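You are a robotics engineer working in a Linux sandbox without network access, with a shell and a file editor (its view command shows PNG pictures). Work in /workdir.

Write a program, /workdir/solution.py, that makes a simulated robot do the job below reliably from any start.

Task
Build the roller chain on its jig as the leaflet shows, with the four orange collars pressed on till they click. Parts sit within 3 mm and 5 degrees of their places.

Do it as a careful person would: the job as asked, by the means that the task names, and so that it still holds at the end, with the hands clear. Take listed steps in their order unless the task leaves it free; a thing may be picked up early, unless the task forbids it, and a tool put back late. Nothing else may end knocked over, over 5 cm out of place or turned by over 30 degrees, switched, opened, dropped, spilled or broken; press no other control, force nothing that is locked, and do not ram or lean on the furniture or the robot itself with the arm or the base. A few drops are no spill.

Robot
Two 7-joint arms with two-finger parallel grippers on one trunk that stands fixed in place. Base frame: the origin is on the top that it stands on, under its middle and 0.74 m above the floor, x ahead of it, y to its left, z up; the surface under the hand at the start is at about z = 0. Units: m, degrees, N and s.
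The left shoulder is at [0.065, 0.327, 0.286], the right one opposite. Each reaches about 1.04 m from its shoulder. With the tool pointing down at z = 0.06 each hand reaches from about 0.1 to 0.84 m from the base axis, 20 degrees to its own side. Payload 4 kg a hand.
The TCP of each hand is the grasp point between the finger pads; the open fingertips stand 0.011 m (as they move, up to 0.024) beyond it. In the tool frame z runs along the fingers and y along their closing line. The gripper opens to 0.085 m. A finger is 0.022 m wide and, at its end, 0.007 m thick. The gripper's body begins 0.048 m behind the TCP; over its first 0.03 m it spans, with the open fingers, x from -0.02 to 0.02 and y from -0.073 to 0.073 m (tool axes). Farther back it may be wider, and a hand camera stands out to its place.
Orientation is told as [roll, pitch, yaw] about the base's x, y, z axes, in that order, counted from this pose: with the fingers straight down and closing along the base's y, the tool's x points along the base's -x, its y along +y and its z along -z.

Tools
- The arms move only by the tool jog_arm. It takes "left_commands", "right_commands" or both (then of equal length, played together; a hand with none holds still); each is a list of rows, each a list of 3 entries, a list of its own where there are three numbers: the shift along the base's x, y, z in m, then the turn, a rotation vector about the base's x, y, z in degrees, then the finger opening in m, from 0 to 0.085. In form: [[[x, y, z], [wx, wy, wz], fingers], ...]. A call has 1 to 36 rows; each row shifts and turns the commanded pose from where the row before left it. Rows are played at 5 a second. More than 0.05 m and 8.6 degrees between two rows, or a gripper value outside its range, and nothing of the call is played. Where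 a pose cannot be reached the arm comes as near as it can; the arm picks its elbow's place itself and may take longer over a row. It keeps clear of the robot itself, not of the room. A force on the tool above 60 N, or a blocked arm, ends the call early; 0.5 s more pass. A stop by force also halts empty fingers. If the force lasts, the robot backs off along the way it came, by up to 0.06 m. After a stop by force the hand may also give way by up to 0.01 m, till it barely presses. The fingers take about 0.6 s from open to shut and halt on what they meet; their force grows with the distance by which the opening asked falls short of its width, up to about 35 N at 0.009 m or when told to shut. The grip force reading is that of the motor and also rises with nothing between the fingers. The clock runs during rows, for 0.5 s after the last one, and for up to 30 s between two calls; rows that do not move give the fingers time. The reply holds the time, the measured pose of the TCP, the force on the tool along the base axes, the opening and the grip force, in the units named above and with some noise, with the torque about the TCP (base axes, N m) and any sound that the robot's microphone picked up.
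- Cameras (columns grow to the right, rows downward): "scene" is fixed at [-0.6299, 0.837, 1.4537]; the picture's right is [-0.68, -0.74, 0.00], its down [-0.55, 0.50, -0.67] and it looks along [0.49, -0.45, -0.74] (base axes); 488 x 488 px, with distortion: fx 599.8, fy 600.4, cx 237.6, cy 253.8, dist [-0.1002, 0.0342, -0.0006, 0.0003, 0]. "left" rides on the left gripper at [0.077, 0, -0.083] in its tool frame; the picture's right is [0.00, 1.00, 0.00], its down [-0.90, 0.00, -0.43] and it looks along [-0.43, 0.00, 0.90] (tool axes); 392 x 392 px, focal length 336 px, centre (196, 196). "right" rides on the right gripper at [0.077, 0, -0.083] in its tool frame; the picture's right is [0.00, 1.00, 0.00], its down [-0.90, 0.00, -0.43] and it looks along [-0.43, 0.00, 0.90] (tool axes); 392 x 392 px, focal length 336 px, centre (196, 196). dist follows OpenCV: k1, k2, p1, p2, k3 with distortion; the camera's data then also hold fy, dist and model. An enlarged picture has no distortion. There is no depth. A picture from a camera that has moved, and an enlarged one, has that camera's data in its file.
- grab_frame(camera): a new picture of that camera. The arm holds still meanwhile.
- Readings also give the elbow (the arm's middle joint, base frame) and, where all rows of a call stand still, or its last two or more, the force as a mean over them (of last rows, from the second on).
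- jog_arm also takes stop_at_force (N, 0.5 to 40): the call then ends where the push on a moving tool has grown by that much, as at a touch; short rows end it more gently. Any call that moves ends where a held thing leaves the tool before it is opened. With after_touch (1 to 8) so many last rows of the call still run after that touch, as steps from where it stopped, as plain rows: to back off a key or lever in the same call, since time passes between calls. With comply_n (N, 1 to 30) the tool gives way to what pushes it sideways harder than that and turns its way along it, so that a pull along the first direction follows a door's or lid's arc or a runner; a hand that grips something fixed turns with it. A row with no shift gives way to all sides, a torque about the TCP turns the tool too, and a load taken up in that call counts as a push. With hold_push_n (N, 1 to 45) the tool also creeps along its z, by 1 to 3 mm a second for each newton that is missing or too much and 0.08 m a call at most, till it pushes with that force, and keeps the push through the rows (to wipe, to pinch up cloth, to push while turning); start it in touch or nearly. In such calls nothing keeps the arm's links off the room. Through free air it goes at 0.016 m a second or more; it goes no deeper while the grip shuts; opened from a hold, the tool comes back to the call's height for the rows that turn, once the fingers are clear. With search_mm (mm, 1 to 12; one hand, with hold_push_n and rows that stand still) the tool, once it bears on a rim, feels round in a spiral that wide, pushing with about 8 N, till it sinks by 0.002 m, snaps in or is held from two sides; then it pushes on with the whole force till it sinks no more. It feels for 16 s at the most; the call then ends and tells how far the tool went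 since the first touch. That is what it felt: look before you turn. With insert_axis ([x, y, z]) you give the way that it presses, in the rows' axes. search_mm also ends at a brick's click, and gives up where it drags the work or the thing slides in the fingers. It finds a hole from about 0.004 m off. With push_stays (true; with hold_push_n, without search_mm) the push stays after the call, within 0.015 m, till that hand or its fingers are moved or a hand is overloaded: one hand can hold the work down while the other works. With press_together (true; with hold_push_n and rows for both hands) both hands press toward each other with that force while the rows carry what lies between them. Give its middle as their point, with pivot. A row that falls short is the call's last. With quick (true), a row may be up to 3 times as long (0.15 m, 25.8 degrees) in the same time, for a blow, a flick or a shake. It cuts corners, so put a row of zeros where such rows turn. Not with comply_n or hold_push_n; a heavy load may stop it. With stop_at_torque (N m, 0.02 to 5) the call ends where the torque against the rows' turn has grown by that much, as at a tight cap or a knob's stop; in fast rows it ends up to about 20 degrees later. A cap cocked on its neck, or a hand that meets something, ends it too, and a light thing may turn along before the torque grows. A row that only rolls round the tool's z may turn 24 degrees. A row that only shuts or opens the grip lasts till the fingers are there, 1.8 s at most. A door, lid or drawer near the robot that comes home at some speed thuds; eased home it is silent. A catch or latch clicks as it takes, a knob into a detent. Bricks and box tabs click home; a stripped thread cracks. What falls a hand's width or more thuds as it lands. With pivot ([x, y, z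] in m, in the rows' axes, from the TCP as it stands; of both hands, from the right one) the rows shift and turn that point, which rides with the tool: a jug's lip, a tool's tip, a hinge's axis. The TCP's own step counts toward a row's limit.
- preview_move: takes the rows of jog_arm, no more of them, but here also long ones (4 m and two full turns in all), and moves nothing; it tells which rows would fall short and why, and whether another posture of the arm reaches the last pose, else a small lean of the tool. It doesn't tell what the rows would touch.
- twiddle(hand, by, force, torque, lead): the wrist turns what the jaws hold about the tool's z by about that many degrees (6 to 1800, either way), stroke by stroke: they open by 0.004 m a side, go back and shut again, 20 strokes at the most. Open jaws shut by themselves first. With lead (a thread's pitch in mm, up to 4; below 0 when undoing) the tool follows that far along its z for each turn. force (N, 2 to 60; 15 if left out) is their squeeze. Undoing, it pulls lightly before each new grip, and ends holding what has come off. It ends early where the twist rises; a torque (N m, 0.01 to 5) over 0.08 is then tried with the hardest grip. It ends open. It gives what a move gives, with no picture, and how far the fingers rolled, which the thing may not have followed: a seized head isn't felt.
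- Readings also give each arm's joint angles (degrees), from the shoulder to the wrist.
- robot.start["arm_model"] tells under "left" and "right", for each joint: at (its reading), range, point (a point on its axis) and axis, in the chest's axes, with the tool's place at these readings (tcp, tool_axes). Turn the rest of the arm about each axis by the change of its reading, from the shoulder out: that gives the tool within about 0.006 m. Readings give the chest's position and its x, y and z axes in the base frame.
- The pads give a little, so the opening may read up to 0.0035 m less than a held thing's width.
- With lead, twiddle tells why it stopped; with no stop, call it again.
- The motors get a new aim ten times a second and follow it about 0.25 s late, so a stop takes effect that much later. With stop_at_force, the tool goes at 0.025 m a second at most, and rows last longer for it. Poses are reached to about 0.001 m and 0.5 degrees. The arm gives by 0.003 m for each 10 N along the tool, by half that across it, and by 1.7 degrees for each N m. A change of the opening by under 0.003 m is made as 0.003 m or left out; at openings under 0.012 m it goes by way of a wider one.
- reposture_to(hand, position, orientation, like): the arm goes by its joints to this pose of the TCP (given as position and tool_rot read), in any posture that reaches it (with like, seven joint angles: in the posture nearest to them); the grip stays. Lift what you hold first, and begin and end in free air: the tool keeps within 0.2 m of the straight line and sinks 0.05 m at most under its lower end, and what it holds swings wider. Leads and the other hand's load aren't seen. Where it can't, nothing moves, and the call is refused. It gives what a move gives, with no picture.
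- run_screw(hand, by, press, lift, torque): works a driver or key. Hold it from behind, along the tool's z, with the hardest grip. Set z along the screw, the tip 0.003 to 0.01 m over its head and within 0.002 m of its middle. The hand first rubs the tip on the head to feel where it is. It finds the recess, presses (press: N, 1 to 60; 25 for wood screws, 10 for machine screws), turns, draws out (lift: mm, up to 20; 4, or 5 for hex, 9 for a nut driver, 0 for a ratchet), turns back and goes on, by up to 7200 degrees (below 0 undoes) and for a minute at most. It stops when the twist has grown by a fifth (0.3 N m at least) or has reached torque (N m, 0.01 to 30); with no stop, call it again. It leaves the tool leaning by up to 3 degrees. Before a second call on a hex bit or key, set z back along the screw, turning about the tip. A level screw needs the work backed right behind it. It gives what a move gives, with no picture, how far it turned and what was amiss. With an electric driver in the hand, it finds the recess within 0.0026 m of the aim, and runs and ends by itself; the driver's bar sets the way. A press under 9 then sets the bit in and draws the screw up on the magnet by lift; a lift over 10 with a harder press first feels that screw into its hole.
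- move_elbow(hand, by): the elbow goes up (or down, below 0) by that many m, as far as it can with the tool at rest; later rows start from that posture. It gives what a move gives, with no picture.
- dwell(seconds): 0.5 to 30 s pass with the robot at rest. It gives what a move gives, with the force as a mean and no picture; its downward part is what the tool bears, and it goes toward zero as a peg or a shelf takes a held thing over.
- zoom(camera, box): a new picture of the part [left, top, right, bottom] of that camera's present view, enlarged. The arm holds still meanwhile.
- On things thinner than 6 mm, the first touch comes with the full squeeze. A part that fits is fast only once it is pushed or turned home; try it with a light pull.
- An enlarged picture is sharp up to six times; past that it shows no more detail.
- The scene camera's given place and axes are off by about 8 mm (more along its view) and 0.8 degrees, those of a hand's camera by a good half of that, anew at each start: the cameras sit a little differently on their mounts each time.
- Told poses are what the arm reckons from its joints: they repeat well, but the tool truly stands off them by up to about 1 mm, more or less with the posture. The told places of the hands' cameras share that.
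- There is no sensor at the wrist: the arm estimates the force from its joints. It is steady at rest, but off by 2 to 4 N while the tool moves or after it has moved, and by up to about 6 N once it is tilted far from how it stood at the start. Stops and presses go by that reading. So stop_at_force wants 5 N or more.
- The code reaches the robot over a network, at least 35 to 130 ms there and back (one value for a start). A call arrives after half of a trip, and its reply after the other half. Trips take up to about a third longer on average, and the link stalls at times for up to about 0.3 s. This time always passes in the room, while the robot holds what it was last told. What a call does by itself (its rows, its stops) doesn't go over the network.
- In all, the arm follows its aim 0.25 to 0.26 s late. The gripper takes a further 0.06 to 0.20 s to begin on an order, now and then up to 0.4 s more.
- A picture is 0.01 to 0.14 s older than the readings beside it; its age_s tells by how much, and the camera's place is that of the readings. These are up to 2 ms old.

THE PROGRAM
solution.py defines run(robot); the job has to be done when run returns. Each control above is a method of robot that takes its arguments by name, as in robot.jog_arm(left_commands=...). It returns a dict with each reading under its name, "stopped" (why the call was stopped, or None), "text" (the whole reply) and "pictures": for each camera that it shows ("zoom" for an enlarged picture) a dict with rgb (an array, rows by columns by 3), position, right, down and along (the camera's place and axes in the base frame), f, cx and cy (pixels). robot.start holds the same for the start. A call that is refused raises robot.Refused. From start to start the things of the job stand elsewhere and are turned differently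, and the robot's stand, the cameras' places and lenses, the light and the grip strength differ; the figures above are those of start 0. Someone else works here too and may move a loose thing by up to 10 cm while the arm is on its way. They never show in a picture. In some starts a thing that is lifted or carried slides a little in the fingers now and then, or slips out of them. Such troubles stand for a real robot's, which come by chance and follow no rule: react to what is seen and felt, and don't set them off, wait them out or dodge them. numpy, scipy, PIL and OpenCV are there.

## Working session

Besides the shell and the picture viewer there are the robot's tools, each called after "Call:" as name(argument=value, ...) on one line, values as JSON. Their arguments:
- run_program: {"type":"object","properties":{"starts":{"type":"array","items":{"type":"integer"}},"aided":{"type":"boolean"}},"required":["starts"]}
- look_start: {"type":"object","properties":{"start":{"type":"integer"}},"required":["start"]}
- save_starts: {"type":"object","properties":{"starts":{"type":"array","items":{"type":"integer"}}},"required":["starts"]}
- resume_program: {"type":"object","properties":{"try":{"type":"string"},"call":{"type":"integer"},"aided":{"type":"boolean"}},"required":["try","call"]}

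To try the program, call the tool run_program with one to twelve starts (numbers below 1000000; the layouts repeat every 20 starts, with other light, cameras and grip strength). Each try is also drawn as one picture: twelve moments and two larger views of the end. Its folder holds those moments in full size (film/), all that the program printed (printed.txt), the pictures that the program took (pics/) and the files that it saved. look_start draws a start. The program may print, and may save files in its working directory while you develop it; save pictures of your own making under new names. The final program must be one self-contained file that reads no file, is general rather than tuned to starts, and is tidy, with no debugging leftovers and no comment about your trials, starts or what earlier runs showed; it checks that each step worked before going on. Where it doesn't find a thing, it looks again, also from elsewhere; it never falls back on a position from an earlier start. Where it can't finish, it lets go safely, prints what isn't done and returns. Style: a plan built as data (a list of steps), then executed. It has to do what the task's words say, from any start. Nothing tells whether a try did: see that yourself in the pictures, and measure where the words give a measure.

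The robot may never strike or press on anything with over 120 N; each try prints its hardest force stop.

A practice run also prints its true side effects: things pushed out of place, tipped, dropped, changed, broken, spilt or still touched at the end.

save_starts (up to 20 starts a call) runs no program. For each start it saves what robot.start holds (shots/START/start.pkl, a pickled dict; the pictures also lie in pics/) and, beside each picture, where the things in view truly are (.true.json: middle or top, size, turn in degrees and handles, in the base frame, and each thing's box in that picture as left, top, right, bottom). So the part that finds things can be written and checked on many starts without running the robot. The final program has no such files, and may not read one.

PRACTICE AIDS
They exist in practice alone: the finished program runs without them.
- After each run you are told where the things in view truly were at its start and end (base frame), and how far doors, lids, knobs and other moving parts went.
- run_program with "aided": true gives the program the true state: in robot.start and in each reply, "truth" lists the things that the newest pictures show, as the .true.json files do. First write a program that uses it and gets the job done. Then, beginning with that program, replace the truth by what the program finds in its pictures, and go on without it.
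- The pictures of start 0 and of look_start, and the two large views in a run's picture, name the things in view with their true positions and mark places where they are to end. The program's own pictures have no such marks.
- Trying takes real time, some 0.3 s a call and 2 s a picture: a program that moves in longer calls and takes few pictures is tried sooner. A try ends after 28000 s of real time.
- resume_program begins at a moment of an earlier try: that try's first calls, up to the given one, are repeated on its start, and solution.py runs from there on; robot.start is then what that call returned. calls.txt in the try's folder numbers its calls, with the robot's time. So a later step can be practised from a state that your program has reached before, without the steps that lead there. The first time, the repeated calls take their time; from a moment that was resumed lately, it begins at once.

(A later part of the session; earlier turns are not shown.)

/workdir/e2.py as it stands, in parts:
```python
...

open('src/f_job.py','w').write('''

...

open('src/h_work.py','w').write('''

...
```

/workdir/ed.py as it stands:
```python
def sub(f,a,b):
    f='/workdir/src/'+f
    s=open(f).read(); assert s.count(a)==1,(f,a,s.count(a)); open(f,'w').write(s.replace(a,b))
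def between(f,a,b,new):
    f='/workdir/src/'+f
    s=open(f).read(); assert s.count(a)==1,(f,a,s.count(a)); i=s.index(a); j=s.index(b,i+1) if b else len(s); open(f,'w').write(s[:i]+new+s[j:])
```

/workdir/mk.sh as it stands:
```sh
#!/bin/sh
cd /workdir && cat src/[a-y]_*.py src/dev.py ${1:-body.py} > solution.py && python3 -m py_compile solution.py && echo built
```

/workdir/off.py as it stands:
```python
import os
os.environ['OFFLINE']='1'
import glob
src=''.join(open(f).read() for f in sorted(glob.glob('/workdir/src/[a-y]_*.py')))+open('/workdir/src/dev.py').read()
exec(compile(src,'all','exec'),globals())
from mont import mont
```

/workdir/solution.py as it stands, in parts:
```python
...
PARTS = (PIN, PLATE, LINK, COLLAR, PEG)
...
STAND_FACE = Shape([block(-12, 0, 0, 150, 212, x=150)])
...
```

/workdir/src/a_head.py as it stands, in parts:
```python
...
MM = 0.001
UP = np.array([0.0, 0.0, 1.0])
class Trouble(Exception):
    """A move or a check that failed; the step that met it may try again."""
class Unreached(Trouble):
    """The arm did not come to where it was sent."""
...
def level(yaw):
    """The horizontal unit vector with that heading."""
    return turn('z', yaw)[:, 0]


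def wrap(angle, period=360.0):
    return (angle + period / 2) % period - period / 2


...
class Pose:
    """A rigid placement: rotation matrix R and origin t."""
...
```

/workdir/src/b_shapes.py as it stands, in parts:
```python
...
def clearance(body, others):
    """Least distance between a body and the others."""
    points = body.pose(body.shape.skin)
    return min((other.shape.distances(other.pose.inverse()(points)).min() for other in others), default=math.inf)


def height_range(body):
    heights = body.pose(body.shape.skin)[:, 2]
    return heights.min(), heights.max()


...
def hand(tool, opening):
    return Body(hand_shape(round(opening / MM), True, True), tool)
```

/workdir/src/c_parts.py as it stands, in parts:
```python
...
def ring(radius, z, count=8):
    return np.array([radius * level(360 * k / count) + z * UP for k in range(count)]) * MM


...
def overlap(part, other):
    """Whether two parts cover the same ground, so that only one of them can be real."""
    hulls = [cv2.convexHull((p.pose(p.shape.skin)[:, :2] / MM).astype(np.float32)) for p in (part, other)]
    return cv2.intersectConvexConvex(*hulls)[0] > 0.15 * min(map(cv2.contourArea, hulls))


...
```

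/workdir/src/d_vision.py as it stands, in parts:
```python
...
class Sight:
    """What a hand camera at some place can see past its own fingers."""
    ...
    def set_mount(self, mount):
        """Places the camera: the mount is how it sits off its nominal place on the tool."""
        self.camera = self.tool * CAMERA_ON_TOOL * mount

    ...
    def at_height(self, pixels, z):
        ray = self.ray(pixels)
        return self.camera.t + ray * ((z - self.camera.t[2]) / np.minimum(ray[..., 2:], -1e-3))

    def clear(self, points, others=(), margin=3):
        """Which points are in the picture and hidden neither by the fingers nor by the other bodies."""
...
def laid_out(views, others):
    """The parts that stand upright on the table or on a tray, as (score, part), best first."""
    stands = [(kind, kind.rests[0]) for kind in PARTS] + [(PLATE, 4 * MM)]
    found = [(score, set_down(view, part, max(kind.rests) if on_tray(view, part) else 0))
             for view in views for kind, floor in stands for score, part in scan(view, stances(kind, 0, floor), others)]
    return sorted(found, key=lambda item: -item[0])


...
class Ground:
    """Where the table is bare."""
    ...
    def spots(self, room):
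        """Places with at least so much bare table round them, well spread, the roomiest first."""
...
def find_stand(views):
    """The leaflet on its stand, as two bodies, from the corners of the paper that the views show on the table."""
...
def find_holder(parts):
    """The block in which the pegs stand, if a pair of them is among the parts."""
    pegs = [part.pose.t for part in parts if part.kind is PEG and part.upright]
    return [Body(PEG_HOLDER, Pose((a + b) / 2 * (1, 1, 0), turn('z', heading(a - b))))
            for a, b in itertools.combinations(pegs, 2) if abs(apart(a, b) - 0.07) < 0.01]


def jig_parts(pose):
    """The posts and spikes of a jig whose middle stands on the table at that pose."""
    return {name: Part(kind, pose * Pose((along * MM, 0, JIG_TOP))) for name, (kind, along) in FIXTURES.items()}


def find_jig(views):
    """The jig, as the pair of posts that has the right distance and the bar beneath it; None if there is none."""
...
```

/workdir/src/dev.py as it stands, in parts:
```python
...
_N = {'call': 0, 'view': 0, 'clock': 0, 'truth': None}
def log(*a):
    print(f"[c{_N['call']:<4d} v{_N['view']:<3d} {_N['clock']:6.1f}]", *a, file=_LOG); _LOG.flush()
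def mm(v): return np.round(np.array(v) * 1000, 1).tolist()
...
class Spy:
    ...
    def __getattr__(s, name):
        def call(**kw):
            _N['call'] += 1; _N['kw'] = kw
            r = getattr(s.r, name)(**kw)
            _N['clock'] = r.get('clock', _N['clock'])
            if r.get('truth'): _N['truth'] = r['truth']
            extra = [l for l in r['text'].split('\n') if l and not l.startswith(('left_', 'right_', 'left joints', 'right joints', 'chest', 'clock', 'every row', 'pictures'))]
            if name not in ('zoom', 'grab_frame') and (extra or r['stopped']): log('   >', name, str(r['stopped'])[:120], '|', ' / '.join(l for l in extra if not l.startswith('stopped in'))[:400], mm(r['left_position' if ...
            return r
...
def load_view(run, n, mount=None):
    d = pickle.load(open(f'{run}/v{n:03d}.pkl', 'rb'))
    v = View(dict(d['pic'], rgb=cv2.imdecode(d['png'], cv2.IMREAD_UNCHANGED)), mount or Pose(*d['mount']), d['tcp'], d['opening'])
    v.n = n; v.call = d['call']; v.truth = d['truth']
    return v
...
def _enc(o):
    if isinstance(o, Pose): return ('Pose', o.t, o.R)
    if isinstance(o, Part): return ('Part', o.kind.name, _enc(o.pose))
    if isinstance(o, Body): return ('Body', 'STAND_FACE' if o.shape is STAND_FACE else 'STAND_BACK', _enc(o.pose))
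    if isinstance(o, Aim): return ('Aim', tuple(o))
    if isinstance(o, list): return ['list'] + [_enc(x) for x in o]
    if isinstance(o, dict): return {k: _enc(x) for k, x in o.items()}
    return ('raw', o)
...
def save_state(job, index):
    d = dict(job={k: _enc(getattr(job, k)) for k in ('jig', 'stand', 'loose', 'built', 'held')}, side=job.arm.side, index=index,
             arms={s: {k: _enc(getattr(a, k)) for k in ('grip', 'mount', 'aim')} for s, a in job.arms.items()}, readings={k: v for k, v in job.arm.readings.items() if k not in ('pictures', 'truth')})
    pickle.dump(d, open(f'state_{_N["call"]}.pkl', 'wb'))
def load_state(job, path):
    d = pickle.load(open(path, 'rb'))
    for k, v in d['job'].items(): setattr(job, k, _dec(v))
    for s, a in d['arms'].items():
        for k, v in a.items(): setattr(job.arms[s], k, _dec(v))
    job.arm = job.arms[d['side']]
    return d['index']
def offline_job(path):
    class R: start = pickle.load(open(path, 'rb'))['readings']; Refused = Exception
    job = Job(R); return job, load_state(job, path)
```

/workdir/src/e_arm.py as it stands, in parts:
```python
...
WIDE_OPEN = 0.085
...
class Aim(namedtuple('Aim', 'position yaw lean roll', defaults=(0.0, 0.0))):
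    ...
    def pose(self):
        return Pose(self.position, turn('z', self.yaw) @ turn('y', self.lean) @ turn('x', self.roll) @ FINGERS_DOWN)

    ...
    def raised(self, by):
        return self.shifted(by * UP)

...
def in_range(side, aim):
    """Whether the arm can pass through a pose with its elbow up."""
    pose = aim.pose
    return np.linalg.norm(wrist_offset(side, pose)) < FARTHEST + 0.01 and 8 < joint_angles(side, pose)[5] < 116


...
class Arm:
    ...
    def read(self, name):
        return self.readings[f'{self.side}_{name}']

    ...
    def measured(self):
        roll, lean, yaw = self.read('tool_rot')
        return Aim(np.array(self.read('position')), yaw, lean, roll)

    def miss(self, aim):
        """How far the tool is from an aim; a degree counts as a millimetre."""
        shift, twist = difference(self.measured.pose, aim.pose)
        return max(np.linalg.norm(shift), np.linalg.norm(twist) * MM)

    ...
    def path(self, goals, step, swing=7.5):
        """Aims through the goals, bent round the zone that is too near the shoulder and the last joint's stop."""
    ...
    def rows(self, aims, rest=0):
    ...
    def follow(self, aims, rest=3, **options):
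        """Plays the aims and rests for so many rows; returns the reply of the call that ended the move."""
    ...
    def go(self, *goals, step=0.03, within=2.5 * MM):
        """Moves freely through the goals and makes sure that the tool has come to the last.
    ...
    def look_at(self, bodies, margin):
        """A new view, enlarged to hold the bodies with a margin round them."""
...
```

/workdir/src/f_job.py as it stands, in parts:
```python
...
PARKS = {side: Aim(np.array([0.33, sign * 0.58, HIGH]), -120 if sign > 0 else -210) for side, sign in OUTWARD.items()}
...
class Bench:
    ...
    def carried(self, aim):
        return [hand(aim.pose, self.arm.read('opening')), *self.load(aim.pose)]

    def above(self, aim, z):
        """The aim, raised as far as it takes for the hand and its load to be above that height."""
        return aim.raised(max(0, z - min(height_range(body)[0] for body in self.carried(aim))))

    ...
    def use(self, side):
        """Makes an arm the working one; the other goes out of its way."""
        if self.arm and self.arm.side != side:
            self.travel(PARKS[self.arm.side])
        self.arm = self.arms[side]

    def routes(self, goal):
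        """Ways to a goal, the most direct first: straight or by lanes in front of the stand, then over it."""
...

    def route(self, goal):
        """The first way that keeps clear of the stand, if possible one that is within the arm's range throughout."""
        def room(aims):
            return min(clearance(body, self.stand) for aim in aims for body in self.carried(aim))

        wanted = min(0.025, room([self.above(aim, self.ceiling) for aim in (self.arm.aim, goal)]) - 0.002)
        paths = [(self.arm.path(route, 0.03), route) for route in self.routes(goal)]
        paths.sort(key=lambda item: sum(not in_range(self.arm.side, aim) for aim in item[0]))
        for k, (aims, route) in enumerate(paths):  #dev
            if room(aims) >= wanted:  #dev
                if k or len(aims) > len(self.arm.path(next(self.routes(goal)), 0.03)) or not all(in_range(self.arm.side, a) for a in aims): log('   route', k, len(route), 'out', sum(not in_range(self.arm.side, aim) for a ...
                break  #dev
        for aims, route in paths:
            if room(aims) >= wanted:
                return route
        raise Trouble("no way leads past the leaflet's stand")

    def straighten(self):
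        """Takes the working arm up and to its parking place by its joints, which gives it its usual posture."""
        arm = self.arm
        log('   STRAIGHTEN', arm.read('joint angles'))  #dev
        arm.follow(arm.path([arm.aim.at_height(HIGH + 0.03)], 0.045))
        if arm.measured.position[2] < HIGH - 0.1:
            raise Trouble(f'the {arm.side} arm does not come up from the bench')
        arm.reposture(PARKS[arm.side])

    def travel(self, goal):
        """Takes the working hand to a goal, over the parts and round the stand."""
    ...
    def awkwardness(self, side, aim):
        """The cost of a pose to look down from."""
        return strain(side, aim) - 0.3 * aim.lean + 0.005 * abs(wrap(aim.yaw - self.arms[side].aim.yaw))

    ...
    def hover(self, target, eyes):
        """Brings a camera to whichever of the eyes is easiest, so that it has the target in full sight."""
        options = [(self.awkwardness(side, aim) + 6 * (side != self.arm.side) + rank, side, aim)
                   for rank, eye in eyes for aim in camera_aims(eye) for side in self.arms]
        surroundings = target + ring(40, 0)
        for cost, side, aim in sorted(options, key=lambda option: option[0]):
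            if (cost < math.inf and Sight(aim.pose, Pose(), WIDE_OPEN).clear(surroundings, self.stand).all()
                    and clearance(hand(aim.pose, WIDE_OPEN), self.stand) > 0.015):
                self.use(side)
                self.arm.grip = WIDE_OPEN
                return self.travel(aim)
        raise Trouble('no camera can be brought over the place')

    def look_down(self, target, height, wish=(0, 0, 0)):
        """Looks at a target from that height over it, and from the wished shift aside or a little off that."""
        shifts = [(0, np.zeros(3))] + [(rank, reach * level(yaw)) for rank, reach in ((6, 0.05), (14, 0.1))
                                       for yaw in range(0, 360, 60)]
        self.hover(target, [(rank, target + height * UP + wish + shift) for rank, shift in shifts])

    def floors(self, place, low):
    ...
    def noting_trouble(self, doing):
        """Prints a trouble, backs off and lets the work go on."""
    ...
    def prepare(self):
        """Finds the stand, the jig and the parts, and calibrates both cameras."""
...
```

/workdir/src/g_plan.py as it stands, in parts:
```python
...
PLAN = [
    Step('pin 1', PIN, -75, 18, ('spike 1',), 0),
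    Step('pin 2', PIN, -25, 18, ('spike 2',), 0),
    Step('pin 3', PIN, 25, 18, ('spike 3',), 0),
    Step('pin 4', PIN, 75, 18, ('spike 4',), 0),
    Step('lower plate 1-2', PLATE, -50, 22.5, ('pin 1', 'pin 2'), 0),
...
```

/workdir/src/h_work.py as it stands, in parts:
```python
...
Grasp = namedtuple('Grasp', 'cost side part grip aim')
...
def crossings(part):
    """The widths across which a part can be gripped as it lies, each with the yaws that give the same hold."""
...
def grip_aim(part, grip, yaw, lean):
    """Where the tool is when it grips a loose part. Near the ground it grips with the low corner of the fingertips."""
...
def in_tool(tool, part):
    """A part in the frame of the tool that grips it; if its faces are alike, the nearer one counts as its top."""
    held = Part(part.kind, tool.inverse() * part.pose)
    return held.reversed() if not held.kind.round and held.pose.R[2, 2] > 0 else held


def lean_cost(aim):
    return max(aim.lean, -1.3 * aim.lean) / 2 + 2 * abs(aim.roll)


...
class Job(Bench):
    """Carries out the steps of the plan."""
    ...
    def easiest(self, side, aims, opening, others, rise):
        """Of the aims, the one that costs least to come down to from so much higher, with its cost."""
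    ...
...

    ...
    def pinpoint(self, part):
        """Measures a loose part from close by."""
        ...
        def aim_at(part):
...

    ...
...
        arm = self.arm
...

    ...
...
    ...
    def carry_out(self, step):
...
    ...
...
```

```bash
        points = body.pose(body.shape.skin)
        points = points[points[:, 2] < 0.025]
        return len(points) > 0 and (points[:, 2].min() < PALM_ROOM or self.ground.room(points).min() < 2 * CELL)

    def easiest(self, side, aims, opening, others, rise):
        """Of the aims, the one that costs least to come down to from so much higher, with its cost."""
        costs = [lean_cost(aim) + strain(side, aim) + strain(side, aim.raised(rise)) / 2
                 + 0.01 * abs(wrap(aim.yaw - self.arms[side].aim.yaw)) for aim in aims]
        best = math.inf, None
        for cost, aim in sorted(zip(costs, aims), key=lambda item: item[0]):
            if cost >= best[0]:
                break
            if not self.grounded(aim):
                near = [other for other in others if apart(other.pose.t, aim.position) < 0.2]
                hands = [hand(aim.raised(z).pose, opening) for z in (0, rise / 2)]
                room = min(min(clearance(body, near), clearance(body, self.stand) - 0.006) for body in hands)
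                if room > 0.3 * MM:
                    best = min(best, (cost + max(0, 6 - room / MM), aim), key=lambda item: item[0])
        return best

    def seating(self, side, step, held, width):
        """The best tool pose at which a part that is held in that way is home, with its cost."""
        spins = range(0, 360, 15) if step.kind.round else (0, 180)
        aims = [Aim.of(self.seat(step) * Pose(R=turn('z', spin)) * held.pose.inverse()) for spin in spins]
        aims = [aim.raised(max(0, JIG_TOP + MM - height_range(fingers(aim.pose, width))[0])) for aim in aims
                if abs(aim.lean) < (26 if step.push else 55) and abs(aim.roll) < 25]
        others = [*self.built.values(), *(part for part in self.loose if part.kind is not step.kind)]
        return self.easiest(side, aims, min(WIDE_OPEN, width + 0.012), others, self.entry(step) + 0.02)

    def prospect(self, side, step, held, width):
        """What it costs to go on with a part that is held in that way: to its seat, or else to the table."""
        telltales = np.array([[0, 0, 0], [0, 0, 0.05], [0 if held.kind.round else 0.05, 0, 0]])
        key = side, width, *np.round(held.pose(telltales) / MM).ravel()
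        if key not in self.prospects:
            cost = self.seating(side, step, held, width)[0]
            self.prospects[key] = cost if cost < math.inf else DETOUR + resting(held, width)[0]
        return self.prospects[key]

    def has_failed(self, side, place, opening, yaw):
        """Whether much the same grip was tried before in this step."""
        return any(grasp.side == side and grasp.grip.opening == opening and abs(wrap(grasp.aim.yaw - yaw)) < 20
                   and apart(grasp.part.pose(grasp.grip.point), place) < 0.006 for grasp in self.tried)

    def best_grasp(self, step, parts, obstacles, bound=math.inf):
        """The part, arm and grip that suit both the place where the part lies and its seat."""
        best = Grasp(bound, None, None, None, None)
        for lean, side, part in itertools.product(LEANS, self.arms, parts):
            others = [other for other in obstacles if other is not part]
            for width, yaws in crossings(part):
                cost = 3 * (side != self.arm.side) + 8 * max(0, -OUTWARD[side] * part.pose.t[1]) + 20 * (width > 0.05)
                for rank, grip in enumerate(grips(part.kind, width)):
                    if cost + 4 * rank + abs(lean) >= best.cost:
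                        break
                    aim = grip_aim(part, grip, yaws[0], lean)
                    total = cost + 4 * rank + self.prospect(side, step, in_tool(aim.pose, part), width)
                    if total + lean_cost(aim) >= best.cost:
                        break
                    aims = [grip_aim(part, grip, yaw, lean) for yaw in yaws
                            if not self.has_failed(side, part.pose(grip.point), grip.opening, yaw)]
                    picking, aim = self.easiest(side, aims, grip.opening, others, 0.06)
                    if total + picking < best.cost:
                        best = Grasp(total + picking, side, part, grip, aim)
        return best

    def choose(self, step):
        """The grasp for a step. Parts that have fallen on the jig or beside it are taken first."""
        parts = [part for part in self.loose if part.kind is step.kind]
        strays = [part for part in parts if self.from_jig(part.middle) < 0.02]
        self.prospects = {}
        for candidates, obstacles in ((strays, self.loose), (parts, self.loose), (parts, [])):
            grasp = self.best_grasp(step, candidates, obstacles + self.fixed)
            if grasp.part:
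                return grasp
        raise Trouble(f'no {step.kind.name} is known that an arm can take')

    def clearing(self, step):
        """The tool pose at which to put the held part down on the bare table, so that it is easy to take again."""
        side, obstacles = self.arm.side, self.loose + self.fixed
        lean = resting(self.held, self.grip.width)[1]
        aims = [self.above(Aim(-UP, yaw, lean), 0.5 * MM) for yaw in range(0, 360, 30)]
        aims = [aim.shifted(self.load(aim.pose)[0].middle * (-1, -1, 0)) for aim in aims]
        options = []
        for spot, aim in itertools.product(self.ground.spots(0.04), aims):
            cost, aim = self.easiest(side, [aim.shifted(spot)], self.grip.opening, obstacles, 0.08)
            if aim and clearance(*self.load(aim.pose), obstacles) > 0.025:
                crowding = 150 * max(0, 0.08 - self.ground.room(spot[None])[0])
                options.append((cost + crowding + 10 * apart(spot, self.arm.aim.position), aim))
        if not options:
            raise Trouble(f'there is no room to put the {step.kind.name} down')
        options.sort(key=lambda option: option[0])
        self.prospects, best = {}, (math.inf, options[0][1])
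        for cost, aim in options[:60]:
            grasp = self.best_grasp(step, self.load(aim.pose), obstacles, best[0] - cost)
            if grasp.part:
                best = cost + grasp.cost, aim
        log('  clearing', round(best[0], 1), best[1], len(options), 'tilt', round(self.load(best[1].pose)[0].pose.tilt), round(time.process_time()))  #dev
        return best[1]

    # ---- measuring

    def pinpoint(self, part):
        """Measures a loose part from close by."""
        kind, view = part.kind, self.arm.look_at([part], 0.008)
        if part.upright:
            rests = [part.foot, *(z for z in kind.rests if abs(z - part.foot) > MM)]
            poses = [Pose((*part.pose.t[:2], z), turn('z', part.pose.yaw)) for z in rests]
            fit = locate([view], part.shape, poses, 0.008, ON_TABLE)
            part, rest = Part(kind, fit.pose), min(rests, key=lambda z: abs(z - fit.pose.t[2]))
            log('   pinpoint', mm(fit.pose.t), round(fit.pose.yaw, 1), round(fit.score, 2), truth_of(part))  #dev
            if abs(rest - part.foot) < 4 * MM:
                part = set_down(view, part, rest)
        else:
            poses = [part.turned(turn('z', angle)).pose for angle in (0, -6, 6)]
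            fit = locate([view], part.shape, poses, 0.008, TOPPLED, self.known)
            part = Part(kind, fit.pose)
            log('   pinpoint', mm(part.middle), 'tilt', round(fit.pose.tilt), round(fit.score, 2), truth_of(part))  #dev
        if fit.score < 0.42 or not shows(view, part.marks[:1]):
            raise Trouble(f'the {kind.name} is not where it was')
        return part

    def holds(self):
        return self.held is not None and -4.5 * MM < self.arm.read('opening') - self.grip.width < 8 * MM

    def check_grip(self):
        if not self.holds():
            raise Trouble(f'the fingers do not hold the {self.held.kind.name}')

    def measure_held(self):
        """Measures how the held part sits in the fingers."""
        self.check_grip()
        kind = self.held.kind
        for margin in (0.01, 0.035):
            view = self.arm.look_at(self.load(self.arm.measured.pose), margin)
            fit = locate_held(view, *self.load(view.tool), self.grip.point)
            new = view.tool.inverse() * fit.pose  #dev
            log('   held', round(fit.score, 2), fit.count, 'moved', mm(new(self.grip.point) - self.held.pose(self.grip.point)), Rotation.from_matrix(new.R @ self.held.pose.R.T).as_rotvec(degrees=True).round(1), truth_of(Part(kind, fit.pose)))  #dev
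            if fit.score > 0.45:
                self.held = Part(kind, view.tool.inverse() * fit.pose)
                return
        raise Trouble(f'the {kind.name} does not show in the fingers')

    def measure_supports(self, step):
        """Measures anew what the step's part goes onto, where that shows clearly."""
        view = self.arm.look_at([self.built[name] for name in step.supports], 0.005)
        for name in step.supports:
            part = self.built[name]
            others = [other for other in self.built.values() if other is not part] + self.load(view.tool)
            fit = locate([view], part.shape, [part.pose], 0.003, ON_JIG, others)
            log('   support', name, round(fit.score, 2), fit.count, mm(self.jig.inverse()(fit.pose(part.kind.height * UP))), round(fit.pose.tilt, 1))  #dev
            if fit.score > 0.4:
                self.built[name] = Part(part.kind, fit.pose)

    def is_home(self, step):
        """Whether the step's part shows in its seat."""
        seat = self.seat(step)
        part = Part(step.kind, seat)
        view = self.arm.look_at([part], 0.006)
        poses = [seat.shifted(z * MM * UP) for z in (0, 3, 6)]
        fit = locate([view], part.shape, poses, 0.004, JUST_PUT, self.built.values())
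        off = fit.pose(part.shape.middle) - part.middle
        log('   inspect', round(fit.score, 2), fit.count, mm(off), round(fit.pose.tilt, 1), round(wrap(fit.pose.yaw - seat.yaw), 1), truth_of(part))  #dev
        return fit.score > 0.4 and np.linalg.norm(off) < 2.5 * MM and fit.pose.tilt < 4

    # ---- handling

    def fetch(self, step):
        """Picks up a part for the step."""
        self.search(step.kind)
        _, side, part, grip, planned = grasp = self.choose(step)
        log('  grasp', round(grasp.cost, 1), side, planned, 'tilt', round(part.pose.tilt), mm(grip.point), mm(grip.width), mm(grip.opening), round(time.process_time()))  #dev
        self.use(side)
        self.tried.append(grasp)
        self.grip, self.insertions, arm = grip, 0, self.arm
        arm.grip = grip.opening

        def aim_at(part):
            yaws = itertools.chain([planned.yaw + 180], *(yaws for _, yaws in crossings(part)))
            yaw = min(yaws, key=lambda yaw: abs(wrap(yaw - planned.yaw)))
            return grip_aim(part, grip, yaw if abs(wrap(yaw - planned.yaw)) < 20 else planned.yaw, planned.lean)

        self.travel(self.above(planned, self.ceiling) if part.upright else self.vantage(planned, [part]))
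        self.loose.remove(part)
        part = self.pinpoint(part)
        arm.go(self.above(aim_at(part), self.ceiling))
        arm.go(self.above(aim_at(part), height_range(part)[1] + 0.018), step=0.015)
        part = self.pinpoint(part)
        self.loose.append(part)
        aim = aim_at(part)
        stopped = arm.follow(arm.path([aim.at_height(arm.aim.position[2] - 0.006), aim], 0.004), stop_at_force=10)['stopped']
        if arm.miss(aim) > 3 * MM:
            raise Trouble(f'the fingers met something beside the {step.kind.name}') if stopped else Unreached(
                f'the {side} arm does not reach the {step.kind.name}')
        self.loose.remove(part)
        self.held = in_tool(arm.measured.pose, part)
        self.grip = grip._replace(point=(arm.measured.pose * self.held.pose).inverse()(part.pose(grip.point)))
        log('   at', mm(arm.measured.position - aim.position), stopped)  #dev
        arm.set_grip(0)
        log('   gripped', mm(arm.read('opening')), arm.read('grasp_force'), arm.read('contact_force'))  #dev
        self.check_grip()
        arm.go(aim.raised(0.004), aim.raised(0.028), step=0.006)

    def insert(self, step, aim):
        """Brings the held part home, with the tool turned much as in the aim."""
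        arm, entry = self.arm, self.entry(step)
        spin = (self.seat(step).inverse() * aim.pose * self.held.pose).yaw

        def home():
            return Aim.of(self.seat(step) * Pose(R=turn('z', spin)) * self.held.pose.inverse())

        self.offered = False
        self.insertions += 1
        self.travel(self.vantage(aim, [self.built[name] for name in step.supports]))
        self.measure_held()
        self.measure_supports(step)
        arm.go(self.above(home(), self.ceiling), home().raised(entry + 0.009), step=0.012)
        self.measure_held()
        aim = home()
        arm.go(aim.raised(entry + 0.004), step=0.003)
        least = max(0.3 * MM, JIG_TOP + MM - height_range(fingers(aim.pose, self.grip.width))[0])
        heights = [*np.arange(entry + 0.003, entry - 0.004, -0.001), *np.arange(entry - 0.005, 0.004, -0.003)]
        heights = [z for z in heights if z > least + 0.002] + [least + 0.002, least + 0.001, least]
        log('   start', mm(arm.measured.position - aim.position), arm.read('contact_force'))  #dev
        self.offered, arm.clicked = True, False
        if step.push:
            self.press(aim, entry + 0.003, step.push)
        else:
            arm.follow([aim.raised(z) for z in heights], stop_at_force=9)
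        left = arm.measured.position[2] - aim.position[2]
        log('   end', mm(arm.measured.position - aim.position), arm.read('contact_force'), arm.read('moment'), mm(arm.read('opening')), arm.clicked)  #dev
        if not arm.clicked and left > min(6 * MM, max(entry / 2, entry - 3 * MM)):
            raise Trouble(f'the {step.kind.name} did not go home')

    def press(self, aim, height, force):
        """Goes down toward the aim from that height over it until the tool pushes with the force, then eases off."""
        arm = self.arm
        if not arm.follow([aim.raised(z) for z in np.arange(height, -0.016, -0.001)], stop_at_force=force)['stopped']:
            arm.follow(arm.path([aim.at_height(arm.measured.position[2])], 0.005))

    def press_home(self, step):
        """Presses on the step's part with the shut fingertips."""
        arm, top = self.arm, self.seat(step)(step.kind.height * UP)
        aims = [Aim(top, yaw, lean) for yaw in range(0, 360, 30) for lean in (0, 15, -15)]
        aims = [aim.shifted(-aim.pose.R @ low_corner(aim.lean, 0)) for aim in aims]
        aim = self.easiest(arm.side, aims, 0, self.known, 0.04)[1]
        if aim is None:
            raise Trouble(f'the {arm.side} arm cannot press on the {step.kind.name}')
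        log('   PRESS', aim)  #dev
        arm.grip = 0
        self.travel(aim.raised(0.03))
        self.press(aim, 0.029, step.push + 8)
        log('   pressed', mm(arm.measured.position - aim.position), arm.clicked)  #dev
        arm.go(aim.raised(0.03), step=0.006, within=0.004)
        arm.set_grip(0.04)

    def let_go(self):
        arm = self.arm
        arm.set_grip(min(WIDE_OPEN, self.grip.width + 0.012))
        self.held = None
        arm.go(arm.aim.raised(0.02), step=0.006, within=0.004)

    def put_down(self, step):
        """Lays the held part on the bare table, as nearly upright as the hand can turn it; returns it as laid."""
        with self.noting_trouble(step.name):
            self.measure_held()
        if not self.held:
            raise Trouble(f'the {step.kind.name} has left the fingers')
        arm, aim = self.arm, self.clearing(step)
        self.offered = False
        self.travel(self.above(aim, self.ceiling))
        arm.go(aim.raised(0.015), step=0.012)
        arm.follow(arm.path([aim], 0.002), stop_at_force=8)
        part = self.load(arm.measured.pose)[0]
        log('   put', mm(arm.measured.position - aim.position), truth_of(part))  #dev
        self.let_go()
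        return part

    def inspect(self, step):
        """Makes sure that the step's part is home: it has clicked if it should, and it shows in its seat."""
        part = Part(step.kind, self.seat(step))
        if step.push and not self.arm.clicked:
            self.press_home(step)
        self.travel(self.vantage(self.arm.aim, [part]))
        if not self.is_home(step):
            self.look_down(part.middle, 0.17)
            if not self.is_home(step):
                self.offered = False
                raise Trouble(f'{step.name} is not in its seat')
        self.built[step.name] = part

    def back_off(self):
        """Takes the hand straight up; fingers that have lost their part are opened first."""
        arm = self.arm
        arm.follow([], rest=2)
        if self.held and not self.holds():
            arm.set_grip(min(WIDE_OPEN, max(self.grip.opening, arm.read('opening') + 0.006)))
            self.held = None
        super().back_off()

    def advance(self, step):
        """Takes a step as far as it goes from where it stands."""
        if not self.held and not self.offered:
            self.fetch(step)
        if self.held:
            cost, aim = self.seating(self.arm.side, step, self.held, self.grip.width)
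            log('  seating', round(cost, 1), aim)  #dev
            if aim is None or self.insertions > 2:
                return self.examine(self.put_down(step))
            self.insert(step, aim)
            self.let_go()
        self.inspect(step)

    def carry_out(self, step):
        """Does a step, with a new try after each trouble and after each change of grip."""
        log('STEP', step.name, round(time.process_time()))  #dev
        self.tried, self.offered = [], False
        for _ in range(TRIES):
            with self.noting_trouble(step.name):
                self.advance(step)
            if step.name in self.built:
                return
        raise Trouble(f'{step.name} could not be put in place')

    def withdraw(self):
        """Puts down what the hand may still hold and takes the hand away."""
        if self.held:
            with self.noting_trouble('putting down'):
                self.put_down(next(step for step in PLAN if step.name not in self.built))
        if self.arm:
            with self.noting_trouble('withdrawing'):
                self.travel(PARKS[self.arm.side])
''')
E
python3 e2.py && grep -h -A3 "start \[" runs/018_start23/log.txt | grep -v support | cut -c1-200 | tail -40
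```

```text
--
[c257  v99   505.0]    start [-0.5, 0.3, 11.8] [0.0, -2.3, -1.0]
[c258  v99   508.1]    end [0.3, -0.2, 0.4] [0.7, -2.3, 1.6] [0.3, 0.35, 0.48] 28.1
[c262  v100  513.4]    inspect 0.91 112 [0.1, 0.3, 0.2] 0.2 -0.1 err[-0.4, -0.2, 0.3] tilt 0
[c262  v100  513.4] STEP upper plate 3-4 78
--
[c275  v105  533.7]    start [0.5, -0.1, 12.2] [-1.5, -1.1, -2.7]
[c276  v105  536.9]    end [0.3, -0.4, 0.7] [0.1, -1.7, -2.3] [0.18, 0.32, 0.51] 28.1
[c280  v106  541.9]    inspect 0.92 106 [0.1, 0.3, 0.3] 0.1 0.2 err[-0.1, -0.7, 0.3] tilt 0
[c280  v106  541.9] STEP collar 1 79
--
[c293  v111  565.0]    start [0.2, -0.0, 6.4] [0.4, -1.3, -1.3]
[c294  v111  569.4]    > jog_arm stopped in row 20 (right hand): the force on the tool changed by as much as was asked; the commanded pose now lies on th | heard: snap [270.0, -55.1, 89.4]
[c294  v111  569.4]    end [0.6, -0.1, 0.2] [0.8, -1.4, 1.5] [0.09, 0.08, 0.22] 18.5
[c298  v112  574.9]    inspect 0.8 159 [0.6, 0.0, 0.6] 0.2 -0.0 err[55.2, -439.0, 51.9] tilt 0
--
[c311  v117  596.5]    start [-0.1, -0.1, 6.9] [-0.9, -2.7, -0.6]
[c312  v117  601.2]    > jog_arm stopped in row 21 (right hand): the force on the tool changed by as much as was asked; the commanded pose now lies on th | heard: snap [269.6, -5.1, 89.4]
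[c312  v117  601.2]    end [0.3, -0.2, 0.2] [0.0, -1.2, -0.2] [-0.04, 0.19, 0.19] 18.5
[c316  v118  606.3]    inspect 0.8 159 [0.9, -0.1, 0.8] 0.3 0.0 err[54.9, -389.0, 51.9] tilt 0
--
[c330  v123  635.3]    start [0.2, 0.1, 6.8] [0.5, -0.1, 0.8]
[c331  v123  640.1]    > jog_arm stopped in row 22 (left hand): the force on the tool changed by as much as was asked; the commanded pose now lies on the | heard: snap [275.2, 49.5, 89.0]
[c331  v123  640.1]    end [0.6, -0.4, -1.1] [0.9, -1.8, 1.0] [0.09, 0.27, -0.05] 18.5
[c335  v124  645.2]    inspect 0.91 160 [0.4, 0.3, 0.0] 0.2 -0.0 err[-0.4, -0.2, -0.1] tilt 0
--
[c348  v129  666.6]    start [-0.2, -0.6, 7.4] [0.9, -1.1, 1.5]
[c349  v129  671.6]    > jog_arm stopped in row 22 (left hand): the force on the tool changed by as much as was asked; the commanded pose now lies on the | heard: snap [274.7, 100.3, 87.7]
[c349  v129  671.6]    end [0.5, -0.1, -2.3] [0.8, -1.0, 1.2] [0.27, 0.3, -0.2] 19.6
[c353  v130  676.7]    inspect 0.91 160 [-0.0, -0.2, -0.2] 0.2 -0.0 err[-0.1, 0.1, -0.1] tilt 0
--
[c366  v135  697.6]    start [0.1, 0.5, 26.8] [-0.6, 0.2, 0.9]
[c367  v135  701.7]    end [0.1, -0.0, 0.4] [-0.3, -1.0, 0.8] [-0.14, 0.05, -0.02] 14.8
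[c371  v136  706.8]    inspect 0.83 100 [-0.2, -0.1, -0.3] 0.0 -0.0 err[-0.2, -0.1, -0.2] tilt 0
[c371  v136  706.8] STEP peg 4 93
--
[c384  v141  728.7]    start [0.8, -0.3, 27.9] [0.0, -1.1, 0.2]
[c385  v141  732.9]    end [-0.2, -0.6, 0.6] [-0.7, -0.3, 0.1] [-0.01, -0.06, -0.05] 14.8
[c389  v142  738.1]    inspect 0.86 121 [0.2, -0.1, 0.0] 0.0 0.0 err[0.2, 0.0, -0.2] tilt 0
[c390  v142  742.5] DONE
```

```bash
cd /workdir && cat > e3.py <<'E'
from ed import *
between('f_job.py', '    def route(self, goal):', '    def straighten', '''    def route(self, goal):
        """The first way that keeps clear of the stand and within the arm's range, or else the nearest to that."""
        def room(aims):
            return min(clearance(body, self.stand) for aim in aims for body in self.carried(aim))

        wanted = min(0.025, room([self.above(aim, self.ceiling) for aim in (self.arm.aim, goal)]) - 0.002)
        best, least = None, math.inf
        for route in self.routes(goal):
            aims = self.arm.path(route, 0.03) or route
            faults = sum(not in_range(self.arm.side, aim) for aim in aims)
            if faults < least:
                faults += 10 * max(0, wanted - room(aims)) / MM
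                if faults < least:
                    best, least = route, faults
        if least or len(self.arm.path(best, 0.03)) != len(self.arm.path(next(self.routes(goal)), 0.03)): log('   route', len(best), 'faults', least, mm(wanted), best[1:-1])  #dev
        return best

''')
sub('f_job.py', '''        surroundings = target + ring(40, 0)
        for cost, side, aim in sorted(options, key=lambda option: option[0]):
            if (cost < math.inf and Sight(aim.pose, Pose(), WIDE_OPEN).clear(surroundings, self.stand).all()
                    and clearance(hand(aim.pose, WIDE_OPEN), self.stand) > 0.015):
                self.use(side)
                self.arm.grip = WIDE_OPEN
                return self.travel(aim)
''', '''        for cost, side, aim in sorted(options, key=lambda option: option[0]):
            sight = Sight(aim.pose, Pose(), WIDE_OPEN)
            if (cost < math.inf and sight.clear(target + ring(40, 0)).all()
                    and sight.clear(target + ring(8, 0), self.stand).any()
                    and clearance(hand(aim.pose, WIDE_OPEN), self.stand) > 0.015):
                self.use(side)
                self.arm.grip = WIDE_OPEN
                return self.travel(self.above(aim, self.ceiling))
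''')
sub('f_job.py', '''    def look_down(self, target, height, wish=(0, 0, 0)):
        """Looks at a target from that height over it, and from the wished shift aside or a little off that."""
        shifts = [(0, np.zeros(3))] + [(rank, reach * level(yaw)) for rank, reach in ((6, 0.05), (14, 0.1))
                                       for yaw in range(0, 360, 60)]
        self.hover(target, [(rank, target + height * UP + wish + shift) for rank, shift in shifts])
''', '''    def look_down(self, target, height):
        """Brings a camera so high over a target, or a little aside if that is much easier."""
        shifts = [np.zeros(3)] + [reach * level(yaw) for reach in (0.05, 0.1) for yaw in range(0, 360, 60)]
        self.hover(target, [(140 * np.linalg.norm(shift), target + height * UP + shift) for shift in shifts])
''')
sub('f_job.py', '''"""Brings a camera to whichever of the eyes is easiest, so that it has the target in full sight."""
        options = [(self.awkwardness(side, aim) + 6 * (side != self.arm.side) + rank, side, aim)
                   for rank, eye in eyes for''', '''"""Brings a camera to the easiest of the eyes, each (cost, place), with the target in full sight."""
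        options = [(cost + self.awkwardness(side, aim) + 6 * (side != self.arm.side), side, aim)
                   for cost, eye in eyes for''')
sub('h_work.py', '''                    if total + lean_cost(aim) >= best.cost:
                        break
                    aims = [grip_aim(part, grip, yaw, lean) for yaw in yaws
                            if not self.has_failed(side, part.pose(grip.point), grip.opening, yaw)]
                    picking, aim = self.easiest(side, aims, grip.opening, others, 0.06)
                    if total + picking < best.cost:
                        best = Grasp(total + picking, side, part, grip, aim)
''', '''                    if total + lean_cost(aim) >= best.cost:
                        continue
                    aims = [grip_aim(part, grip, yaw, lean) for yaw in yaws
                            if not self.has_failed(side, part.pose(grip.point), grip.opening, yaw)]
                    picking, aim = self.easiest(side, aims, grip.opening, others, 0.06)
                    if total + picking < best.cost:
                        best = Grasp(total + picking, side, part, grip, aim)
''')
sub('h_work.py', '''        """Measures a loose part from close by."""
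        kind, view = part.kind, self.arm.look_at([part], 0.008)
''', '''        """Measures a loose part from close by; one that does not show is struck off the list."""
        kind, view = part.kind, self.arm.look_at([part], 0.008)
        self.loose.remove(part)
''')
sub('h_work.py', '''is not where it was')
        return part
''', '''is not where it was')
        self.loose.append(part)
        return part
''')
between('h_work.py', "        def aim_at(part):", "        log('   at'", '''        def aim_at(part):
            turns = [wrap(yaw - planned.yaw) for _, yaws in crossings(part) for yaw in yaws]
            change = min((angle for angle in turns if abs(angle) < 20), key=abs, default=0)
            return grip_aim(part, grip, planned.yaw + change, planned.lean)

        self.travel(self.above(planned, self.ceiling))
        part = self.pinpoint(part)
        arm.go(self.above(aim_at(part), height_range(part)[1] + 0.018), step=0.015)
        part = self.pinpoint(part)
        aim = aim_at(part)
        descent = arm.path([aim.at_height(arm.aim.position[2] - 0.006), aim], 0.004)
        stopped = arm.follow(descent, stop_at_force=10)['stopped']
        if arm.miss(aim) > 3 * MM:
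            if stopped:
                raise Trouble(f'the fingers met something beside the {step.kind.name}')
            raise Unreached(f'the {side} arm does not reach the {step.kind.name}')
        self.loose.remove(part)
        self.held = in_tool(arm.measured.pose, part)
''')
sub('h_work.py', '''        self.travel(aim.raised(0.03))
        self.press(aim, 0.029, step.push + 8)
''', '''        self.travel(aim.raised(0.012))
        self.press(aim, 0.011, step.push + 8)
''')
sub('h_work.py', '''        if self.held:
            with self.noting_trouble('putting down'):
                self.put_down(next(step for step in PLAN if step.name not in self.built))
        if self.arm:
            with self.noting_trouble('withdrawing'):
                self.travel(PARKS[self.arm.side])
''', '''        if self.held:
            with contextlib.suppress(Trouble), self.noting_trouble('putting down'):
                self.put_down(next(step for step in PLAN if step.name not in self.built))
        if self.arm:
            with contextlib.suppress(Trouble), self.noting_trouble('withdrawing'):
                self.travel(PARKS[self.arm.side])
''')
sub('dev.py', "('jig', 'stand', 'loose', 'built', 'held')}, side", "('jig', 'stand', 'holder', 'loose', 'built', 'held')}, rooms=job.ground.rooms.astype(np.float16), side")
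sub('dev.py', "'STAND_FACE' if o.shape is STAND_FACE else 'STAND_BACK'", "next(n for n in ('STAND_FACE', 'STAND_BACK', 'PEG_HOLDER') if globals()[n] is o.shape)")
sub('dev.py', "    job.arm = job.arms[d['side']]\n", "    job.arm = job.arms[d['side']]\n    job.ground = Ground([])\n    if 'rooms' in d: job.ground.rooms = d['rooms'].astype(np.float32)\n")
sub('dev.py', '''            r = getattr(s.r, name)(**kw)
''', '''            drop = _N.pop('drop', None) if name == 'jog_arm' else None
            if drop:
                key = next(k for k in kw if k.endswith('commands')); rows = kw[key] + [[[0, 0, 0], [0, 0, 0], 0]] * 20
                r = s.r.jog_arm(**{key: rows[:drop[0]] + [[a, b, drop[1]] for a, b, _ in rows[drop[0]:drop[0] + 4]]})
                r = s.r.jog_arm(**{key: [[[0, 0, 0], [0, 0, 0], 0.0]] * 3}); r['stopped'] = 'INJECTED drop'
            else:
                r = getattr(s.r, name)(**kw)
''')
sub('dev.py', "'every row', 'pictures'))]", "'every row', 'pictures', 'head'))]")
E
python3 e3.py
cat > body.py <<'E'
def run(robot):
    import resource, traceback
    robot = Spy(robot)
    job = Job(robot)
    rng = np.random.default_rng(int(abs(robot.start['left_joint angles'][0] * 10 + robot.start['right_joint angles'][1] * 1000)) + SEED + int(robot.start['pictures']['scene']['rgb'].sum()))
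    fetch = job.fetch
    def faulty(step):
        fetch(step)
        if step.name in drops:
            drops.remove(step.name)
            _N['drop'] = int(rng.integers(0, 14)), min(WIDE_OPEN, job.grip.width + 0.014)
    job.fetch = faulty
    drops = {step.name for step in PLAN if rng.random() < DROPS}
    try:
        job.prepare()
        for index, step in enumerate(PLAN):
            save_state(job, index)
            job.carry_out(step)
        log('DONE')
    except Trouble as t:
        log('TROUBLE', t); print('TROUBLE', t)
    except Exception:
        log('CRASH', traceback.format_exc()); print('CRASH')
    job.withdraw()
    log('rss', resource.getrusage(resource.RUSAGE_SELF).ru_maxrss // 1024, 'cpu', time.process_time())
SEED, DROPS = 0, 0.0
E
./mk.sh
cat > t6.py <<'E'
exec(open('off.py').read())
import re
for run in sys.argv[1:]:
    mounts={m[1]:Pose(np.array(eval(m[2]))*MM,Rotation.from_rotvec([float(x) for x in m[3].split()],degrees=True).as_matrix()) for m in re.finditer(r'mount (\w+) (\[.*?\]) \[(.*?)\]',open(run+'/log.txt').read())}
    views=[load_view(run,k,Pose()) for k in range(16)]
    t0=time.time(); jig=find_jig(views)
    for k,v in enumerate(views): v.set_mount(mounts['right' if k<8 else 'left'])
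    _N['truth']=[t for v in views for t in v.truth or []]
    stand=find_stand(views); loose=[]; known=list(jig_parts(jig).values()); sc=[]
    for s,p in laid_out(views,stand):
        if not any(overlap(p,o) for o in loose+known): loose.append(p); sc.append(s)
    g=Ground(views)
    print(run,f'{time.time()-t0:.0f}s',mm(jig.t),len(stand),len(loose),'holder',len(find_holder(loose)),'spots',len(g.spots(0.04)),{k.name:[round(s,2) for s,p in zip(sc,loose) if p.kind is k] for k in PARTS})
    cv2.imwrite(f'tmp/ground_{run[-2:]}.png',(g.rooms*2500).clip(0,255).astype(np.uint8))
E
python3 t6.py runs/018_start2[1368] runs/018_start3[0359]
```

```text
built
runs/018_start21 66s [274.3, 321.5, 0.0] 2 17 holder 1 spots 44 {'pin': [np.float64(0.85), np.float64(0.83), np.float64(0.8), np.float64(0.76)], 'outer plate': [np.float64(0.96), np.float64(0.96), np.float64(0.96), np.float64(0.96)], 'inner link': [np.float64(0.82), np.float64(0.8), np.float64(0.77)], 'collar': [np.float64(0.81), np.float64(0.81), np.float64(0.8), np.float64(0.8)], 'peg': [np.float64(0.86), np.float64(0.85)]}
runs/018_start23 59s [276.5, 18.3, 0.0] 2 17 holder 1 spots 42 {'pin': [np.float64(0.84), np.float64(0.79), np.float64(0.77), np.float64(0.77)], 'outer plate': [np.float64(0.94), np.float64(0.94), np.float64(0.93), np.float64(0.91)], 'inner link': [np.float64(0.81), np.float64(0.78), np.float64(0.78)], 'collar': [np.float64(0.8), np.float64(0.78), np.float64(0.78), np.float64(0.76)], 'peg': [np.float64(0.76), np.float64(0.75)]}
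runs/018_start26 53s [276.6, 323.7, 0.0] 2 17 holder 1 spots 50 {'pin': [np.float64(0.8), np.float64(0.79), np.float64(0.78), np.float64(0.73)], 'outer plate': [np.float64(0.96), np.float64(0.96), np.float64(0.96), np.float64(0.95)], 'inner link': [np.float64(0.79), np.float64(0.78), np.float64(0.76)], 'collar': [np.float64(0.73), np.float64(0.72), np.float64(0.67), np.float64(0.65)], 'peg': [np.float64(0.72), np.float64(0.71)]}
runs/018_start28 60s [270.8, 323.7, 0.0] 2 17 holder 1 spots 42 {'pin': [np.float64(0.81), np.float64(0.79), np.float64(0.78), np.float64(0.77)], 'outer plate': [np.float64(0.95), np.float64(0.93), np.float64(0.93), np.float64(0.91)], 'inner link': [np.float64(0.82), np.float64(0.8), np.float64(0.76)], 'collar': [np.float64(0.75), np.float64(0.74), np.float64(0.72), np.float64(0.68)], 'peg': [np.float64(0.74), np.float64(0.71)]}
runs/018_start30 58s [270.0, 120.4, 0.0] 2 17 holder 1 spots 43 {'pin': [np.float64(0.85), np.float64(0.83), np.float64(0.81), np.float64(0.77)], 'outer plate': [np.float64(0.85), np.float64(0.81), np.float64(0.75), np.float64(0.73)], 'inner link': [np.float64(0.79), np.float64(0.73), np.float64(0.73)], 'collar': [np.float64(0.82), np.float64(0.81), np.float64(0.81), np.float64(0.76)], 'peg': [np.float64(0.81), np.float64(0.75)]}
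runs/018_start33 51s [272.6, 16.1, 0.0] 2 17 holder 1 spots 38 {'pin': [np.float64(0.84), np.float64(0.83), np.float64(0.83), np.float64(0.81)], 'outer plate': [np.float64(0.95), np.float64(0.95), np.float64(0.95), np.float64(0.94)], 'inner link': [np.float64(0.85), np.float64(0.83), np.float64(0.76)], 'collar': [np.float64(0.81), np.float64(0.81), np.float64(0.8), np.float64(0.8)], 'peg': [np.float64(0.84), np.float64(0.81)]}
runs/018_start35 52s [219.9, 71.9, 0.0] 2 17 holder 1 spots 34 {'pin': [np.float64(0.91), np.float64(0.84), np.float64(0.83), np.float64(0.83)], 'outer plate': [np.float64(0.95), np.float64(0.94), np.float64(0.94), np.float64(0.92)], 'inner link': [np.float64(0.88), np.float64(0.79), np.float64(0.75)], 'collar': [np.float64(0.8), np.float64(0.79), np.float64(0.78), np.float64(0.76)], 'peg': [np.float64(0.82), np.float64(0.81)]}
runs/018_start39 50s [270.8, 315.7, 0.0] 2 17 holder 1 spots 40 {'pin': [np.float64(0.86), np.float64(0.83), np.float64(0.81), np.float64(0.81)], 'outer plate': [np.float64(0.87), np.float64(0.85), np.float64(0.83), np.float64(0.79)], 'inner link': [np.float64(0.8), np.float64(0.79), np.float64(0.75)], 'collar': [np.float64(0.79), np.float64(0.78), np.float64(0.72), np.float64(0.71)], 'peg': [np.float64(0.9), np.float64(0.84)]}
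```

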